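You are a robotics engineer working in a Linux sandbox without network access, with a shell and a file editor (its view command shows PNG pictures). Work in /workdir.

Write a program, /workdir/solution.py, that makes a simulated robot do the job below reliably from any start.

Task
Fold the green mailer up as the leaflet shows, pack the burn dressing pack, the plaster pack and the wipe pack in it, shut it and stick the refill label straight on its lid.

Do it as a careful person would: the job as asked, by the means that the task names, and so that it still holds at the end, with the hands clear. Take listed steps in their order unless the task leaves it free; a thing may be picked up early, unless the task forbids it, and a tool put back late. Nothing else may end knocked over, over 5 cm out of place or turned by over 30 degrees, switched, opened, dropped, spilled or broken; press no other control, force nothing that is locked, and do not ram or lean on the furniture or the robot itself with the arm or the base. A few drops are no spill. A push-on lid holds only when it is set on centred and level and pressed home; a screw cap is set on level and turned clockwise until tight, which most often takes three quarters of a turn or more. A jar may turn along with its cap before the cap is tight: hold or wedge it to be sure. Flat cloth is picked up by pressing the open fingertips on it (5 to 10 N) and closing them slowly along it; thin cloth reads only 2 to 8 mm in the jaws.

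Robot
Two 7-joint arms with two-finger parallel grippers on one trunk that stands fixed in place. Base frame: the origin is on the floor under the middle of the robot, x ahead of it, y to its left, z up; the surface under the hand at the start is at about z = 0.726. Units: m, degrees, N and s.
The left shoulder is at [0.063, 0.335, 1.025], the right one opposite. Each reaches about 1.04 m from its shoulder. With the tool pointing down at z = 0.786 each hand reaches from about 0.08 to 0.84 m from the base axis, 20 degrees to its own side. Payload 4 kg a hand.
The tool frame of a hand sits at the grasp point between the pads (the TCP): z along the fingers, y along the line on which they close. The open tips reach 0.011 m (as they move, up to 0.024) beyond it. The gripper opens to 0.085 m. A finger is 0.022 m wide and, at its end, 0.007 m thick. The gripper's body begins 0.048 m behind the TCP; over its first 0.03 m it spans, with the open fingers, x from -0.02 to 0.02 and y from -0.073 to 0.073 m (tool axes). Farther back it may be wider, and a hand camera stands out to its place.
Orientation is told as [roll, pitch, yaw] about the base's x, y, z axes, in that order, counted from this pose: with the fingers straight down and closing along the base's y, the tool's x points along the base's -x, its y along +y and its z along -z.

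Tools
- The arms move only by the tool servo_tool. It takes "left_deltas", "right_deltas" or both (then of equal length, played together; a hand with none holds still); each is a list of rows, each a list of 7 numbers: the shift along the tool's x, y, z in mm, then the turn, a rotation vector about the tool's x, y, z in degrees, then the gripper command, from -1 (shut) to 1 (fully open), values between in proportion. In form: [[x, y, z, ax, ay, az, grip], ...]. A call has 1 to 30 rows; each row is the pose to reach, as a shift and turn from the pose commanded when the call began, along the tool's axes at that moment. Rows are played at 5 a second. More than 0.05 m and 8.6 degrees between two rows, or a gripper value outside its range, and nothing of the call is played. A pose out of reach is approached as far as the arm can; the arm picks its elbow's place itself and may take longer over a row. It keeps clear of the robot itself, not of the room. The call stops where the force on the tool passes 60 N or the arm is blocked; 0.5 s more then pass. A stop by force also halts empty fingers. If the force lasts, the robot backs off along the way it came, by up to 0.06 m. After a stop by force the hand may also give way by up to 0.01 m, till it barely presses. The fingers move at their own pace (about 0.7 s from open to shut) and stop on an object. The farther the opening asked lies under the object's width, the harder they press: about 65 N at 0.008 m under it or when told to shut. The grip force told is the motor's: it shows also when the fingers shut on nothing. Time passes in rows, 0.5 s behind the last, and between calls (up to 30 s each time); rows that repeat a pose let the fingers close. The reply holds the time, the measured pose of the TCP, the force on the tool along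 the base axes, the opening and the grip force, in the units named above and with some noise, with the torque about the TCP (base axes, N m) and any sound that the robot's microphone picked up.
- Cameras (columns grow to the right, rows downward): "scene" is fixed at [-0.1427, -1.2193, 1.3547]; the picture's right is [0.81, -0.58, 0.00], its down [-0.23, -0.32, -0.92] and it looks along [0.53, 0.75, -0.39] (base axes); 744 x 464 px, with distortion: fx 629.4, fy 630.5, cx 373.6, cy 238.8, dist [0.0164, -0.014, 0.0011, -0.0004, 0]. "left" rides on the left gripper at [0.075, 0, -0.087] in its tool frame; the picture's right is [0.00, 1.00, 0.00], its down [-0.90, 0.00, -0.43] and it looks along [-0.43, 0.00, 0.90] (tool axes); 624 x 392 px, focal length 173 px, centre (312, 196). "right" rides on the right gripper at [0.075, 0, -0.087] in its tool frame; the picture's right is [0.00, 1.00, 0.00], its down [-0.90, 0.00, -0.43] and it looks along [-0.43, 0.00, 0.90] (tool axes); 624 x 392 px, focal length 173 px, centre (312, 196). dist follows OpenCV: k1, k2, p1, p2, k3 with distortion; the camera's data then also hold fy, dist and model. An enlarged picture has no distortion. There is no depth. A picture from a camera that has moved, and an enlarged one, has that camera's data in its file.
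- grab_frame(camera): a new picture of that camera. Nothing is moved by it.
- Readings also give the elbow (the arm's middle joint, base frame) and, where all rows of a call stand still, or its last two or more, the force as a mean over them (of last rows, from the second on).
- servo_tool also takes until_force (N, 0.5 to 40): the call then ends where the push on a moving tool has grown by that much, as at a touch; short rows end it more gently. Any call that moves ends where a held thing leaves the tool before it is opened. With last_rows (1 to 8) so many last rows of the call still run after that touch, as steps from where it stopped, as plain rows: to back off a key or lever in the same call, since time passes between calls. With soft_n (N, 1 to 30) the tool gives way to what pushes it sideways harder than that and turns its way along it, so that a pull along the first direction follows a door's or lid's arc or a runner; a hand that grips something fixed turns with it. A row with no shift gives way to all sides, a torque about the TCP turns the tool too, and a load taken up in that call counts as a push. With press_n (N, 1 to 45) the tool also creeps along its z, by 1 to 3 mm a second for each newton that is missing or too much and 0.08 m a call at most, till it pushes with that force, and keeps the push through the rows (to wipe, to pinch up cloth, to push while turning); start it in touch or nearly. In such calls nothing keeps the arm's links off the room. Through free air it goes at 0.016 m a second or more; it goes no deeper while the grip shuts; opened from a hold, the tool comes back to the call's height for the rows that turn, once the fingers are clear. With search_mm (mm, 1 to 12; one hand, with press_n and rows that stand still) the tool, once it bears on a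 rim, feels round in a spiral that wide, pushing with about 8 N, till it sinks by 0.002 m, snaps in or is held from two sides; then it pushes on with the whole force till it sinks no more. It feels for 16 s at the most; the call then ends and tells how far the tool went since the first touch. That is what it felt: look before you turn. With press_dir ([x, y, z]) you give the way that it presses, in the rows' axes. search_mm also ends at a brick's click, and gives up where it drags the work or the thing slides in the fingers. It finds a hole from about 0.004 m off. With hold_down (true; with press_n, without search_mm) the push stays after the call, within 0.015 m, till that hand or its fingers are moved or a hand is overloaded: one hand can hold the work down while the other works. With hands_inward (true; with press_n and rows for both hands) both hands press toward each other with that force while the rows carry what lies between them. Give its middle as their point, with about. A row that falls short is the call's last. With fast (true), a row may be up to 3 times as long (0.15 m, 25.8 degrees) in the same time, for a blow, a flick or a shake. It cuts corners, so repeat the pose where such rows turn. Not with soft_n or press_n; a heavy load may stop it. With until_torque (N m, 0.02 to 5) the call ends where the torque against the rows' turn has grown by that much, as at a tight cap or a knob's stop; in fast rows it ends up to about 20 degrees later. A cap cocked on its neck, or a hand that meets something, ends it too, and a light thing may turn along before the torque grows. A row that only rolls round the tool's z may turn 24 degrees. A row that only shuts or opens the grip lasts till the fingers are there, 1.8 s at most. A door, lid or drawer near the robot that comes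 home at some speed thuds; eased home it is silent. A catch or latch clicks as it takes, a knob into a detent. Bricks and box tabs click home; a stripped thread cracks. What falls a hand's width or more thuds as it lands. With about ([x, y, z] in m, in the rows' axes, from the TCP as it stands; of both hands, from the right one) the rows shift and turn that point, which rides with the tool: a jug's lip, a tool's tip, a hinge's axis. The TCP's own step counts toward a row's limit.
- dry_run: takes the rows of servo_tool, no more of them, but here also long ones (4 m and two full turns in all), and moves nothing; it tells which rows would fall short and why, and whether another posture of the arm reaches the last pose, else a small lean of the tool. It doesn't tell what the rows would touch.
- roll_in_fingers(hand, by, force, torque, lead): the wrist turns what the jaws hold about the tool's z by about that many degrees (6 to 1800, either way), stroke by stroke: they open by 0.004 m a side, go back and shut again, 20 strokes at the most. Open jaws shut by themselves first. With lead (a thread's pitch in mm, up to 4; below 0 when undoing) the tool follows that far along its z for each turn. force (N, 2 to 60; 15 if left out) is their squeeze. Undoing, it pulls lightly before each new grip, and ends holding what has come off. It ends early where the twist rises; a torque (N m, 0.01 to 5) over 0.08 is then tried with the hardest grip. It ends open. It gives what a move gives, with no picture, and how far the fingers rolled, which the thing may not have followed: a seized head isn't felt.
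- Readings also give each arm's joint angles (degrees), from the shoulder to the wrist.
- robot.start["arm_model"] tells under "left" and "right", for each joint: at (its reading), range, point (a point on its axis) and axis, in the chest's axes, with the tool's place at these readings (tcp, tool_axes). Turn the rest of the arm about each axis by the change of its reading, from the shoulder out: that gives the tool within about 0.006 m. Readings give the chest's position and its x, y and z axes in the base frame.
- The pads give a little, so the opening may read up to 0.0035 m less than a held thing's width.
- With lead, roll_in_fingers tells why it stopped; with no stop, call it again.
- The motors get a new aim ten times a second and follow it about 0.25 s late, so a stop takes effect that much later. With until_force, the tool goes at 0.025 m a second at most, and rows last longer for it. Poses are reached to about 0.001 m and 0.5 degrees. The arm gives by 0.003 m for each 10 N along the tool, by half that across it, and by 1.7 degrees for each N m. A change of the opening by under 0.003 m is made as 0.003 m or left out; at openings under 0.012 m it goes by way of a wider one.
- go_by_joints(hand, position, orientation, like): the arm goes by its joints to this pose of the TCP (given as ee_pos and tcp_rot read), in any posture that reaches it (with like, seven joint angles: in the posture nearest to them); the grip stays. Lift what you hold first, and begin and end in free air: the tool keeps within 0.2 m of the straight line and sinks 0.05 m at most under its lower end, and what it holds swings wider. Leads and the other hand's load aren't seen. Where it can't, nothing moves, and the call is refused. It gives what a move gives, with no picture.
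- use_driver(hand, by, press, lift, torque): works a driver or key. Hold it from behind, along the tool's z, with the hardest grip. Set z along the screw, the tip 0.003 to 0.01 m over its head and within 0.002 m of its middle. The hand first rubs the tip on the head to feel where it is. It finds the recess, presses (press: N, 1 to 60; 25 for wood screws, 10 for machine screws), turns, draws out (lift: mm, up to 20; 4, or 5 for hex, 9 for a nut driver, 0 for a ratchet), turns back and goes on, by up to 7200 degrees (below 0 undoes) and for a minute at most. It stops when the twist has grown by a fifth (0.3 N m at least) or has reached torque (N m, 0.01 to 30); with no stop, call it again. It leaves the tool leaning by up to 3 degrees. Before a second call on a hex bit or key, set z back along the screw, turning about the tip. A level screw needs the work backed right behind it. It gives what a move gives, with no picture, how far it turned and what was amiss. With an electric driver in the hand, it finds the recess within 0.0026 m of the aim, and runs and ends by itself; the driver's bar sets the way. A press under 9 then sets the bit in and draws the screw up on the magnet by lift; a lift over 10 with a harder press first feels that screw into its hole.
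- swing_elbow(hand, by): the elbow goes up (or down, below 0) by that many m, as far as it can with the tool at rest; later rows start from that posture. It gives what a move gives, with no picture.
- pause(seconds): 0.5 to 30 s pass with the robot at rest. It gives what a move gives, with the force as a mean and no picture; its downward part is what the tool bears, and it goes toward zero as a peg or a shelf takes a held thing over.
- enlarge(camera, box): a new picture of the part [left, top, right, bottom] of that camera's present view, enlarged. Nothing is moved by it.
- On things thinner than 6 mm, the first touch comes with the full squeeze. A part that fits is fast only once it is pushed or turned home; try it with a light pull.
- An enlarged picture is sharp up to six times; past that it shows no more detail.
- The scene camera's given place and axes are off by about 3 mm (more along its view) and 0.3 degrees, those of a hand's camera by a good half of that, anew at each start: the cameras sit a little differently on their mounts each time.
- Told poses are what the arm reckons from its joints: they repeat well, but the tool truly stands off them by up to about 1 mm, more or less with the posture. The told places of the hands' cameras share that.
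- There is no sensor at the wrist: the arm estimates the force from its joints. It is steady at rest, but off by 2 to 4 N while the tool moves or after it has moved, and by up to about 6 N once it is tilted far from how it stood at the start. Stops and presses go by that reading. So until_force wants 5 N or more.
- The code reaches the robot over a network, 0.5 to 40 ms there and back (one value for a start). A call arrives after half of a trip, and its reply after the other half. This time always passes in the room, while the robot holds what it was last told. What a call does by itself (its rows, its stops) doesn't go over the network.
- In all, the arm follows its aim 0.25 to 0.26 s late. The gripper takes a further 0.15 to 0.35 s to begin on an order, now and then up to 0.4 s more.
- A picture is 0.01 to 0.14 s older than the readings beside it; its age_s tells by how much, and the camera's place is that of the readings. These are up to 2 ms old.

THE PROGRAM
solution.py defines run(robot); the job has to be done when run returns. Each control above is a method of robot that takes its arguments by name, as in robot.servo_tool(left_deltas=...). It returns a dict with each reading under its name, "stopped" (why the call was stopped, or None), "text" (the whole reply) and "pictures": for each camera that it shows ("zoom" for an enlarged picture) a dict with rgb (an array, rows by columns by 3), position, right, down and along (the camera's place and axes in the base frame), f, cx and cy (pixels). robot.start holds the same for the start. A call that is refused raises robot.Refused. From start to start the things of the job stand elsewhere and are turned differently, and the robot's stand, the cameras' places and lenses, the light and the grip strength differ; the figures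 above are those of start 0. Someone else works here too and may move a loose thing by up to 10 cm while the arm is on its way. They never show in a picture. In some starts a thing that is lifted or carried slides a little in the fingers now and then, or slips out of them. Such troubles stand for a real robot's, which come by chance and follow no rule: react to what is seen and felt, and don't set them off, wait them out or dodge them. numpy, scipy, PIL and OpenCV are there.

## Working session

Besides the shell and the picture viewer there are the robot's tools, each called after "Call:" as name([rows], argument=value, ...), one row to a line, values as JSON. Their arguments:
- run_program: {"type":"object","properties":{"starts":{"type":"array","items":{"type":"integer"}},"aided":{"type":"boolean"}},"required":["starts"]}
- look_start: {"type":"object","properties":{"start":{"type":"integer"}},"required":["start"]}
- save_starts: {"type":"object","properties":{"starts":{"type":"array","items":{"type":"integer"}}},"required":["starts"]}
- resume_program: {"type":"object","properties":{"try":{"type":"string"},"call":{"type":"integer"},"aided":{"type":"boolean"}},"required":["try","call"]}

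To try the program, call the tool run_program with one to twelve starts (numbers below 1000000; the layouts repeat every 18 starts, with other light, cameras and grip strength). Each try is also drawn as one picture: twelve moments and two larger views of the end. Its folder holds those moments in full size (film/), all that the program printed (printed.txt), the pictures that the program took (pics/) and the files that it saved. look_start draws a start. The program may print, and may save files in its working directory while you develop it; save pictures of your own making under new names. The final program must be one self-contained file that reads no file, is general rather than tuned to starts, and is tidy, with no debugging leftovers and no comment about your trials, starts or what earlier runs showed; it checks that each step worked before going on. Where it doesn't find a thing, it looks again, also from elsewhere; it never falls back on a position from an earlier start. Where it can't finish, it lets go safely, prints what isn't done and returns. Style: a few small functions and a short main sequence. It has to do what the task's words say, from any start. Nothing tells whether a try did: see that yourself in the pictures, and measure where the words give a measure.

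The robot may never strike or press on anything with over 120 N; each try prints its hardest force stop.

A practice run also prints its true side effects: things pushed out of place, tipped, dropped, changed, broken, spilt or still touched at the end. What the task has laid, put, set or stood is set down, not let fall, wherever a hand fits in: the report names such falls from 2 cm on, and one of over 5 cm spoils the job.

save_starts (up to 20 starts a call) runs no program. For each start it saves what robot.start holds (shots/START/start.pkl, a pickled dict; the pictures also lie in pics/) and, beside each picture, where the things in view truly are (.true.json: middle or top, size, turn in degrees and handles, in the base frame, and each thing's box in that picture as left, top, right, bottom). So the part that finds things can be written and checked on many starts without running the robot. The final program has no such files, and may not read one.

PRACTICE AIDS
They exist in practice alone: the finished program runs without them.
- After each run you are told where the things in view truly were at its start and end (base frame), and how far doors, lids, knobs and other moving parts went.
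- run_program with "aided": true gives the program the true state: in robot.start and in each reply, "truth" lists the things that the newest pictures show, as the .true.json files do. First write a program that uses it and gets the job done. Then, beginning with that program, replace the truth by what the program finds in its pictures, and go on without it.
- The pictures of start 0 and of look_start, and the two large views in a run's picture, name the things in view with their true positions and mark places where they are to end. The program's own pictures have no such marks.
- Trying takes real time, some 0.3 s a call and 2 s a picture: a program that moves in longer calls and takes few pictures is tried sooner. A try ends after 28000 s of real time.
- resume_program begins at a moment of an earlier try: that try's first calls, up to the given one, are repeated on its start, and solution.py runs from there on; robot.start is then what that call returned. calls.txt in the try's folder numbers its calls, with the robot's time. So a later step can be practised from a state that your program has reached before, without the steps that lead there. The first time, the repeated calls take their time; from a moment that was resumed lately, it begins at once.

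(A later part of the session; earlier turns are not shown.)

```bash
cd /workdir && wc -l src/*.py && ls dev runs | head -120
```

```text
  188 src/a_model.py
  211 src/b_motion.py
  190 src/c_vision.py
  148 src/d_slide.py
  246 src/e_fold.py
   88 src/f_packs.py
   93 src/g_lid.py
  115 src/h_label.py
   42 src/z_main.py
 1321 total
dev:
all.png
chk.py
col.py
ed.py
exp.py
f1.txt
f2.txt
fake.py
gl.py
hook.py
ik.py
last.sh
lay.png
lay.py
leaf.png
lg.sh
lib0.py
lib1.py
lk.py
m.png
marg.py
mk.sh
model.py
opt1.py
opt2.py
ortho.png
pk.py
res.py
sol.py
state.pkl
steps.py
sum.sh
t1.py
t2.py
t3.py
t4.py
t5.py
t6.py
t7.py
t8.py
tr.py
v1.py
v2.py
vis.py
x1.py
x2.py
x3.py
x_label.py

runs:
002_start0
003_start0
004_start0
005_start12
006_start12
007_start12
008_start12
009_start12
010_start12
011_start12
012_start12
013_start12
014_start12
015_start12
016_start12
017_start12
018_start12
019_start12
020_start12
021_start12
022_start12
023_start12
024_start30
025_start14
025_start16
025_start3
026_start12
027_start12
028_start12
029_start12
030_start12
031_start12
032_start12
033_start12
034_start12
035_start12
036_start12
037_start12
038_start12
039_start0
040_start0
041_start0
042_start12
043_start12
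044_start12
045_start12
046_start12
047_start12
048_start6
049_start6
050_start3
050_start6
051_start6
052_start6
053_start3
054_start3
055_start3
056_start3
057_start3
058_start3
059_start3
060_start3
061_start0
061_start1
061_start2
061_start4
061_start7
062_start1
063_start1
```

```bash
cd /workdir && cat src/a_model.py src/b_motion.py src/g_lid.py src/z_main.py
```

```text
"""Folds the green mailer, packs the three packs in it, shuts it and labels its lid.

Lengths are in mm and angles in degrees. A thing's frame is a dict with x, y, z and yaw; that
of the mailer also holds the angle of each crease. Its origin is on the table under the middle
of the base panel, with u toward the lid, v to the left and h up. Hand poses are written in such
a frame for the left hand; the right hand takes their mirror image.
"""
import contextlib
import functools
import itertools
import re

import cv2
import numpy as np
from scipy import ndimage, optimize
from scipy.spatial.transform import Rotation

LEFT, RIGHT = 1, -1
HANDS = {LEFT: "left", RIGHT: "right"}
DOWN = np.diag([-1.0, 1.0, -1.0])


class Trouble(Exception):
    """A step did not go as it should."""


def check(good, complaint):
    if not good:
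        raise Trouble(complaint)


# ---------------------------------------------------------------- geometry

def vec(*values):
    return np.array(values, float)


def rot(axis, angle):
    return Rotation.from_euler(axis, angle, degrees=True).as_matrix()


def heading(angle):
    return vec(np.cos(np.radians(angle)), np.sin(np.radians(angle)))


def azimuth(direction):
    return np.degrees(np.arctan2(direction[1], direction[0]))


def wrap(angle, period=360):
    return (angle + period / 2) % period - period / 2


def level(points, z):
    """Puts points of the plane at a height."""
    points = np.asarray(points, float)
    return np.concatenate([points, np.full(points.shape[:-1] + (1,), z)], -1)


def origin(frame):
    return vec(frame["x"], frame["y"], frame["z"])


def to_world(frame, points):
    return np.asarray(points) @ rot("z", frame["yaw"]).T + origin(frame)


def to_frame(frame, points):
    return (points - origin(frame)) @ rot("z", frame["yaw"])


def shifted(frame, *point):
    return dict(zip("xyz", to_world(frame, point)), yaw=frame["yaw"])


def apart(frame, other):
    return np.hypot(frame["x"] - other["x"], frame["y"] - other["y"])


def lean(camera, out=0, near=0):
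    """Tool axes: fingers down, camera at an azimuth, wrist leant outward and toward the robot."""
    return rot("y", -near) @ rot("x", -out) @ rot("z", camera + 180) @ DOWN


def overreach(gap):
    """How far the fingertips stand beyond the TCP at an opening."""
    return np.sqrt(57.5 ** 2 - (gap / 2 - 5.7) ** 2) - 33


class Pose:
    """The point between the ends of the fingers, the tool's axes and the opening."""

    def __init__(self, tip, axes, gap=0):
        self.tip, self.axes, self.gap = vec(*tip), axes, gap

    def tcp(self):
        return self.tip - self.axes[:, 2] * overreach(self.gap)

    def moved(self, *shift):
        return Pose(self.tip + shift, self.axes, self.gap)

    def backed(self, distance):
        return self.moved(*(-distance * self.axes[:, 2]))

    def opened(self, gap):
        return Pose(self.tip, self.axes, gap)

    def turned(self, turn, pivot=(0, 0, 0)):
        return Pose(turn @ (self.tip - pivot) + pivot, turn @ self.axes, self.gap)

    def mirrored(self, side=RIGHT):
        flip = np.diag([1.0, side, 1.0])
        return Pose(flip @ self.tip, flip @ self.axes @ flip, self.gap)

    def placed(self, frame, side):
        return self.mirrored(side).turned(rot("z", frame["yaw"])).moved(*origin(frame))

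    def toward(self, other, part):
        turn = Rotation.from_matrix(self.axes.T @ other.axes).as_rotvec()
        return Pose(self.tip + part * (other.tip - self.tip),
                    self.axes @ Rotation.from_rotvec(part * turn).as_matrix(),
                    self.gap + part * (other.gap - self.gap))


# ---------------------------------------------------------------- the mailer's panels

def mailer_panels():
    """For each panel: its parent, a point on its crease, the way across that, its outline."""
    def whole(half):
        return half + [(u, -v) for u, v in half[::-1]]

    panels = {
        "base": (None, None, None, whole([(-62, 98.4), (61.5, 98.4)])),
        "front": ("base", (-62, 0), (-1, 0),
                  whole([(-62, 95), (-130, 95), (-130, 11), (-122, 8), (-119, 0.1)])),
        "back": ("base", (61.5, 0), (1, 0), whole([(61.5, 95), (130.3, 95)])),
        "lid": ("back", (130.3, 0), (1, 0), whole([(130.3, 87.3), (250, 87.3)])),
        "tuck": ("lid", (250, 0), (1, 0),
                 whole([(250, 82), (292, 82), (302, 79), (309.5, 71.5), (312.5, 61)]))}
    ear = [(64.5, 95), (63.5, 110), (63.5, 148), (67, 151.5), (111.5, 151.5), (125.5, 127),
           (127.5, 95)]
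    wing = [(132.5, 87), (134.5, 101), (142, 114), (159, 131), (182, 146), (221, 146), (241, 87)]
    for side, hand in HANDS.items():
        for name, parent, outline in (
                ("front_ear", "front", [(-u, v) for u, v in ear]),
                ("back_ear", "back", ear),
                ("outer", "base", [(-61.5, 98.4), (-61.5, 167.3), (61.5, 167.3), (61.5, 98.4)]),
                ("top", hand + "_outer", [(-57, 167.3), (-57, 174.3), (57, 174.3), (57, 167.3)]),
                ("inner", hand + "_top", [(-57, 174.3), (-54.5, 239.5), (54.5, 239.5), (57, 174.3)]),
                ("wing", "lid", wing)):
            panels[f"{hand}_{name}"] = (parent, (0, side * outline[0][1]), (0, side),
                                        [(u, side * v) for u, v in outline])
    return panels


PANELS = mailer_panels()
CARD = 3.0


def panel_frames(creases):
    """The turn and the shift that take each panel's mid-plane from flat to folded."""
    frames = {"base": (np.eye(3), vec(0, 0, CARD / 2))}
    for name, (parent, point, way, _) in PANELS.items():
        if parent:
            fold = cv2.Rodrigues(vec(way[1], -way[0], 0) * np.radians(creases.get(name, 0)))[0]
            turn, shift = frames[parent]
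            point = vec(*point, 0)
            frames[name] = (turn @ fold, shift + turn @ (point - fold @ point))
    return frames


def tip_extent(axes, direction):
    """How far the ends of the shut fingers reach from their middle in a direction."""
    return abs(direction @ axes) @ (11, 4, 0)


def pushing(panel, spot, axes, **creases):
    """The pose in which shut fingers touch a spot on a panel's outer face."""
    turn, shift = panel_frames(creases)[panel]
    return Pose(turn @ vec(*spot, -CARD / 2 - tip_extent(axes, turn[:, 2])) + shift, axes)


def pinching(panel, spot, flat_axes, **creases):
    """The pose of a hand that pinched a spot of the flat blank and went along with the panel."""
    turn, shift = panel_frames(creases)[panel]
    return Pose((*spot, 0), flat_axes).turned(turn).moved(*shift)


# ---------------------------------------------------------------- moving

class Arm:
    """One arm's kinematics, for many postures at a time."""

    def __init__(self, start, side):
        model, chest = start["arm_model"][HANDS[side]], vec(*start["chest position"])
        self.side = side
        self.zero, self.limits = vec(*model["at"]), vec(*model["range"])
        self.points, self.axes = (chest + model["point"]) * 1000, vec(*model["axis"])
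        self.tcp, self.tool = (chest + model["tcp"]) * 1000, vec(*model["tool_axes"]).T

    def follow(self, postures, pose, rounds=2):
        """Takes postures to a pose by the least turn of the joints, as the servo does."""
        for _ in range(rounds):
            turn, shift, points, axes = np.tile(np.eye(3), (len(postures), 1, 1)), 0, [], []
            for point, axis, angle in zip(self.points, self.axes, (postures - self.zero).T):
                points.append(turn @ point + shift)
                axes.append(turn @ axis)
                turn = turn @ Rotation.from_rotvec(np.outer(angle, axis), degrees=True).as_matrix()
                shift = points[-1] - turn @ point
            tcp, points, axes = turn @ self.tcp + shift, np.stack(points, 1), np.stack(axes, 1)
            effect = np.concatenate([np.cross(axes, tcp[:, None] - points) / 1000, axes], 2)
            twist = Rotation.from_matrix(pose.axes @ (turn @ self.tool).swapaxes(1, 2))
            miss = np.hstack([(pose.tcp() - tcp) / 1000, twist.as_rotvec()])
            gram = effect.swapaxes(1, 2) @ effect + 1e-4 * np.eye(6)
            step = np.degrees(effect @ np.linalg.solve(gram, miss[..., None]))[..., 0]
            postures = postures + step / np.maximum(1, abs(step).max(1, keepdims=True) / 25)
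        return postures, points[:, 3], np.linalg.norm(miss, axis=1) * 1000

    def postures(self, pose):
        """Postures that reach a pose, with the elbow swung about and the wrist bent either way."""
        upper, fore, hand = np.linalg.norm(np.diff([*self.points[1:6:2], self.tcp], axis=0), axis=1)
        reach = (pose.tcp() - hand * pose.axes[:, 2] - self.points[1]) * (1, self.side, 1)
        span = np.linalg.norm(reach)
        bend = np.degrees(np.arccos(np.clip((span**2 - upper**2 - fore**2) / 2 / upper / fore, -1, 1)))
        slope = azimuth((reach[2], np.hypot(*reach[:2]))) - azimuth((upper, 0) + fore * heading(bend))
        swings = Rotation.from_rotvec(np.outer(range(-81, 82, 3), reach / span), degrees=True)
        shoulders = swings * Rotation.from_euler("ZY", (azimuth(reach), slope), degrees=True)
        wrists = (shoulders * Rotation.from_euler("y", bend, degrees=True)).inv()
        wrists = wrists * Rotation.from_matrix(pose.mirrored(self.side).axes @ rot("z", 180))
        found = np.c_[shoulders.as_euler("ZYZ", degrees=True) * (-1, 1, 1), [bend] * len(swings),
                      wrists.as_euler("ZYZ", degrees=True)]
        return wrap(np.r_[found, found * (1, 1, 1, 1, 1, -1, 1) + (0, 0, 0, 0, 180, 0, 180)])

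    def rehearse(self, path, now, elbow_room):
        """The posture to begin a path in that keeps farthest from all limits, and its margin."""
        first = postures = self.follow(self.postures(path[0]), path[0])[0]
        margins = 30
        for row in fill_in({0: [path[0], *path]}, 20, 6)[0]:
            postures, elbow, miss = self.follow(postures, row)
            spare = np.minimum(postures - self.limits[:, 0], self.limits[:, 1] - postures)
            margins = np.minimum(margins, [
                spare.min(1), 6 + abs(postures[:, 5]), elbow_room(elbow) / 4, postures[:, 3] - 12,
                np.where(miss < 30, 99, -99)])
        margin = -5 * np.log(np.exp(-margins / 5).sum(0))
        best = np.argmax(margin - 0.02 * np.linalg.norm(first - now, axis=1))
        return first[best], margin[best]


def fill_in(paths, step, turn=8):
    """Cuts paths of equal length into rows that are short enough, in step with each other."""
    rows = {side: [] for side in paths}
    for legs in zip(*(zip(path, path[1:]) for path in paths.values())):
        count = int(np.ceil(max(
            max(np.linalg.norm(b.tip - a.tip) / step, 1,
                np.degrees(Rotation.from_matrix(a.axes.T @ b.axes).magnitude()) / turn)
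            for a, b in legs) - 1e-6))
        for side, (a, b) in zip(paths, legs):
            rows[side] += [a.toward(b, (k + 1) / count) for k in range(count)]
    return rows


class Rig:
    """The robot, with the poses last asked of its hands and what they hold."""

    def __init__(self, robot):
        self.robot, self.reply = robot, robot.start
        self.arms = {side: Arm(robot.start, side) for side in HANDS}
        self.aim = {side: self.measured(side, self.gap(side)) for side in HANDS}
        self.holding, self.clicks = {}, 0
        self.table_z, self.width = 726, {LEFT: 500, RIGHT: 750}

    def call(self, control, **arguments):
        try:
            self.reply = {**self.reply, **getattr(self.robot, control)(**arguments)}
        except self.robot.Refused as refusal:
            raise Trouble(f"{control} was refused: {refusal}") from None
        self.clicks += self.reply["text"].count("click")
        return self.reply

    def reading(self, side, name):
        return np.array(self.reply[f"{HANDS[side]}_{name}"], float)

    def gap(self, side):
        return float(self.reading(side, "finger_gap")) * 1000

    def holds(self, side):
        return self.gap(side) > self.holding[side] and self.reading(side, "grasp_force") > 0.7

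    def measured(self, side, gap):
        axes = rot("xyz", self.reading(side, "tcp_rot")) @ DOWN
        return Pose(self.reading(side, "ee_pos") * 1000, axes, gap).backed(-overreach(gap))

    def wait(self, seconds):
        self.call("pause", seconds=seconds)

    def play(self, rows, **options):
        """One servo call. Gives the number of rows that are dealt with."""
        def delta(aim, pose):
            turn = Rotation.from_matrix(aim.axes.T @ pose.axes).as_rotvec(degrees=True)
            shift = (pose.tcp() - aim.tcp()) @ aim.axes
            return vec(*shift, *turn, np.clip(pose.gap / 42.5 - 1, -1, 1)).round(4).tolist()

        for side, poses in rows.items():
            options[HANDS[side] + "_deltas"] = [delta(self.aim[side], pose) for pose in poses]
        reply = self.call("servo_tool", **options)
        stopped, short = reply["stopped"], "out of reach" in reply["text"]
        for side, poses in rows.items():
            astray = stopped or short or "press_n" in options
            self.aim[side] = self.measured(side, poses[-1].gap) if astray else poses[-1]
        check(all(map(self.holds, self.holding)), "the hold slipped")
        if stopped and "left the tool" in reply["text"]:
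            return max(int(re.search(r"stopped in row (\d+)", reply["text"])[1]) - 2, 0)
        check(not stopped, f"a move stopped: {stopped}")
        for side, poses in rows.items():
            check(not short or np.linalg.norm(self.aim[side].tip - poses[-1].tip) < 10,
                  "a pose is out of reach")
        return len(poses)

    def follow(self, paths, step=35, turn=8, **options):
        """Moves hands through poses of the base frame; paths maps a side to its poses."""
        count = max(map(len, paths.values()))
        paths = {side: path + path[-1:] * (count - len(path)) for side, path in paths.items()}
        while all(paths.values()):
            rows = fill_in({side: [self.aim[side], *paths[side]] for side in paths}, step, turn)
            done = self.play({side: rows[side][:30] for side in rows}, **options)
            paths = {side: rows[side][done:] for side in rows}

    def move(self, frame, paths, **options):
        """Moves hands through poses of a thing's frame."""
        self.follow({side: [pose.placed(frame, side) for pose in path]
                     for side, path in paths.items()}, **options)

    def jaws(self, side, gap):
        """Sets the opening in one step, with the TCP at rest."""
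        aim = self.aim[side]
        self.play({side: [aim.backed(overreach(aim.gap) - overreach(gap)).opened(gap)] * 3})

    def feel(self, side, depth):
        """Lowers shut fingers till they touch, and gives the height of what they touched."""
        try:
            self.follow({side: [self.aim[side].moved(0, 0, -depth)]}, step=2, until_force=7)
        except Trouble:
            touch = self.aim[side]
            return touch.tip[2] - tip_extent(touch.axes, vec(0, 0, 1))
        raise Trouble("the fingers touched nothing")

    def prepare(self, frame, side, path):
        self.approach(side, [pose.placed(frame, side) for pose in path], frame["y"])

    def rehearse(self, side, path, work_y):
        def elbow_room(elbow):
            return np.min([self.width[side] - side * elbow[:, 1] - 50,
                           side * (elbow[:, 1] - 0.6 * work_y) - 30,
                           elbow[:, 2] - self.table_z - 120], 0)

        return self.arms[side].rehearse(path, self.reading(side, "joint angles"), elbow_room)

    def approach(self, side, path, work_y=0):
        """Goes to the first pose of a path, in a posture from which the rest can be followed."""
        first, (posture, _) = path[0].opened(self.aim[side].gap), self.rehearse(side, path, work_y)
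        self.call("go_by_joints", hand=HANDS[side], position=(first.tcp() / 1000).tolist(),
                  orientation=Rotation.from_matrix(first.axes @ DOWN).as_euler(
                      "xyz", degrees=True).tolist(), like=posture.tolist())
        self.aim[side] = self.measured(side, first.gap) if self.reply["stopped"] else first
        check(not self.reply["stopped"], "the arm was stopped on its way")

    def pinch(self, frame, grips, gap, distance, aside=(0, 0, 0)):
        """Comes onto card along the fingers and shuts the jaws; grips maps a side to a pose."""
        wide = {side: pose.opened(gap).moved(*aside) for side, pose in grips.items()}
        self.move(frame, {side: [wide[side].backed(distance)] for side in grips})
        self.move(frame, {side: [wide[side]] for side in grips}, until_force=10)
        self.move(frame, {side: [wide[side].toward(pose, 0.5)] + [pose] * 4
                          for side, pose in grips.items()})
        for side in grips:
            check(1.5 < self.gap(side) < 5, "the jaws missed the card")
        self.holding.update(dict.fromkeys(grips, 1.5))

    def release(self, sides, gap, distance):
        """Opens the jaws and backs off along the fingers."""
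        for side in sides:
            self.holding.pop(side, None)
        self.follow({side: [self.aim[side].opened(gap)] * 4 for side in sides})
        self.follow({side: [self.aim[side].backed(distance)] for side in sides}, step=15)

    def let_go(self):
        """Sets down whatever is held and lifts both hands clear of the work."""
        held, self.holding = [side for side in self.holding if self.holds(side)], {}
        for side in held:
            with contextlib.suppress(Trouble):
                self.feel(side, self.aim[side].tip[2] - self.table_z)
        for side in HANDS:
            if self.aim[side].tip[2] < self.table_z + 280:
                with contextlib.suppress(Trouble):
                    self.release([side], min(self.gap(side) + 20, 85) * (self.gap(side) > 0.2), 60)
                with contextlib.suppress(Trouble):
                    rise = self.table_z + 310 - self.aim[side].tip[2]
                    self.follow({side: [self.aim[side].moved(0, 0, rise)]}, step=20)



# ---------------------------------------------------------------- shutting the lid

def fold_wings(rig, bench, box):
    """Both hands fold a wing each and tilt the lid till the wings are inside the side walls."""
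    def on_wing(wing, lid):
        return pinching("left_wing", (212, 124), rot("y", 90) @ lean(-90, 12),
                        back=90, lid=lid, left_wing=wing)

    centre_box(rig, bench, box)
    square(box, "back")
    lid, come, fold = box.setdefault("lid", 0), {}, {}
    tilt = [on_wing(np.interp(a, (25, 50), (94, 90)), a) for a in np.linspace(lid, 50, 11)[1:]]
    leave = [Pose((-60, 105, 130), lean(0, 0, 40)), Pose((-35, 170, 170), lean(0, 0, 20)),
             Pose((-20, 180, 300), lean(0, 0, 15))]
    for side, hand in HANDS.items():
        fold[side] = [on_wing(a, lid) for a in np.linspace(box.setdefault(hand + "_wing", 0), 94, 14)]
        come[side] = [Pose((30, 175, 300), lean(-90, 5, 8), 50),
                      fold[side][0].opened(50).moved(0, 40, 70)]
        rig.prepare(box, side, come[side] + fold[side] + tilt + [tilt[-1].backed(32)] + leave)
    rig.move(box, come)
    rig.pinch(box, {side: fold[side][0] for side in HANDS}, 50, 35)
    rig.move(box, {side: fold[side] + tilt for side in HANDS})
    rig.wait(8)
    rig.release(HANDS, 22, 32)
    rig.move(box, dict.fromkeys(HANDS, leave), step=20)
    look(rig, box, lid=25, left_wing=82, right_wing=82)
    check(box["lid"] > 15 and min(box["left_wing"], box["right_wing"]) > 60,
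          "the wings are not inside the walls")
    square(box, "left_wing", "right_wing", angle=85)


def pin_box(rig, box):
    """The left hand presses on its side wall. Gives that hand's way back."""
    press = Pose((-25, 102, 72), lean(90, 25))
    way = [aloft(lean(0, 10, 15)), press.moved(0, 70, 110), press.moved(0, 3, 12)]
    press_down(rig, box, LEFT, way + [press], 28)
    return way[::-1]


def fold_tuck(rig, bench, box):
    """The right hand takes the tuck flap from the side and creases it."""
    def on_tuck(tuck):
        return pinching("tuck", (284, 64), rot("y", 90) @ lean(90, 90),
                        back=90, lid=box["lid"], tuck=tuck)

    if box.setdefault("tuck", 0) > 40:
        return
    centre_box(rig, bench, box)
    fold = [on_tuck(a) for a in np.linspace(box["tuck"], 97, 12)]
    come = [aloft(fold[0].axes), fold[0].opened(46).backed(90)]
    ease = [on_tuck(a) for a in range(90, 50, -8)]
    leave = [ease[-1].backed(110), aloft(lean(45, 30, 10))]
    rig.prepare(box, RIGHT, come + fold + ease + leave)
    unpin = pin_box(rig, box)
    rig.move(box, {RIGHT: come})
    rig.pinch(box, {RIGHT: fold[0]}, 46, 35)
    rig.move(box, {RIGHT: fold}, turn=6)
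    rig.wait(10)
    rig.move(box, {RIGHT: ease}, turn=6)
    rig.release([RIGHT], 28, 45)
    rig.move(box, {RIGHT: leave, LEFT: unpin})
    look(rig, box, tuck=55)
    check(box["tuck"] > 40, "the tuck flap is not creased")


def shut_lid(rig, bench, box):
    """With one finger on the tuck flap and one on the lid, the right hand leads the flap in."""
    def by_pad(panel, u, gap, **creases):
        turn, shift = panel_frames(dict(back=90, **creases))[panel]
        middle = rot("y", -22) @ (gap / 2 if panel == "tuck" else -gap / 2, 0, 0)
        return Pose(turn @ (u, -15, -CARD / 2) + shift + middle, lean(90, 0, 22), gap)

    def astride(lid, tuck):
        down_flap = min((48 * heading(lid - 22)[0] - 2) / heading(tuck)[1], 45)
        return by_pad("tuck", 250 + down_flap, 48, lid=lid, tuck=tuck)

    centre_box(rig, bench, box)
    stops = (box["lid"], box["tuck"] - 12), (45, 90), (50, 118), (62, 118), (69, 106)
    lead = [astride(*angles) for leg in zip(stops, stops[1:]) for angles in np.linspace(*leg, 6)[1:]]
    shut = [by_pad("lid", 206, 70, lid=lid) for lid in (70, 75, 80, 85, 90, 92)]
    press = [Pose((-45, 0, LID_HEIGHT + h), lean(90, 0, 10)) for h in (40, 10, -7, -7, -7, 20)]
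    come = [aloft(lean(45, 10, 15), 48), lead[0].moved(0, 30, 80), lead[0].moved(0, 0, 25)]
    rig.prepare(box, RIGHT, come + lead + shut + press)
    unpin = pin_box(rig, box)
    rig.move(box, {RIGHT: come})
    rig.move(box, {RIGHT: lead}, step=5)
    rig.move(box, {RIGHT: shut}, step=3)
    rig.move(box, {RIGHT: [shut[-1].moved(0, 0, 45)], LEFT: unpin})
    rig.move(box, {RIGHT: press}, step=6)
    rig.move(box, {RIGHT: [aloft(lean(0, 10, 15))]})
    look(rig, box, lid=90, tuck=90)
    check(box["lid"] > 86 and box["tuck"] > 75, "the lid is not shut")

# ---------------------------------------------------------------- the job

def side_steps(side):
    hand = HANDS[side]
    return [(f"fold the {hand} ears in", fold_ears, side),
            (f"raise the {hand} wall", raise_side, side),
            (f"roll the {hand} wall in", roll_side, side)]


STEPS = [("fold the front wall", fold_front), ("fold the back wall", fold_back),
         *side_steps(RIGHT), *side_steps(LEFT),
         ("pack the burn dressing pack", put_in, 0), ("pack the plaster pack", put_in, 1),
         ("pack the wipe pack", put_in, 2), ("fold the lid's wings", fold_wings),
         ("fold the tuck flap", fold_tuck), ("shut the lid", shut_lid),
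         ("lay the label on the lid", lay_label), ("press the label on", press_label)]


def attempt(rig, bench, box, name, step, *arguments):
    """Does a step. After a mishap it lets go, looks how things stand and begins the step again."""
    for number in range(5):
        try:
            if number:
                stand_back(rig, box["y"])
                look(rig, box)
            return step(rig, bench, box, *arguments)
        except Trouble as trouble:
            print(f"Trying to {name}: {trouble}.")
            rig.let_go()
    raise Trouble("a step keeps failing")


def run(robot):
    rig, to_do = Rig(robot), list(STEPS)
    try:
        bench, box = survey(rig)
        while to_do:
            attempt(rig, bench, box, *to_do[0])
            to_do.pop(0)
    except Trouble as trouble:
        print(f"Stopped, as {trouble}. Not done:", ", ".join(name for name, *_ in to_do))
```

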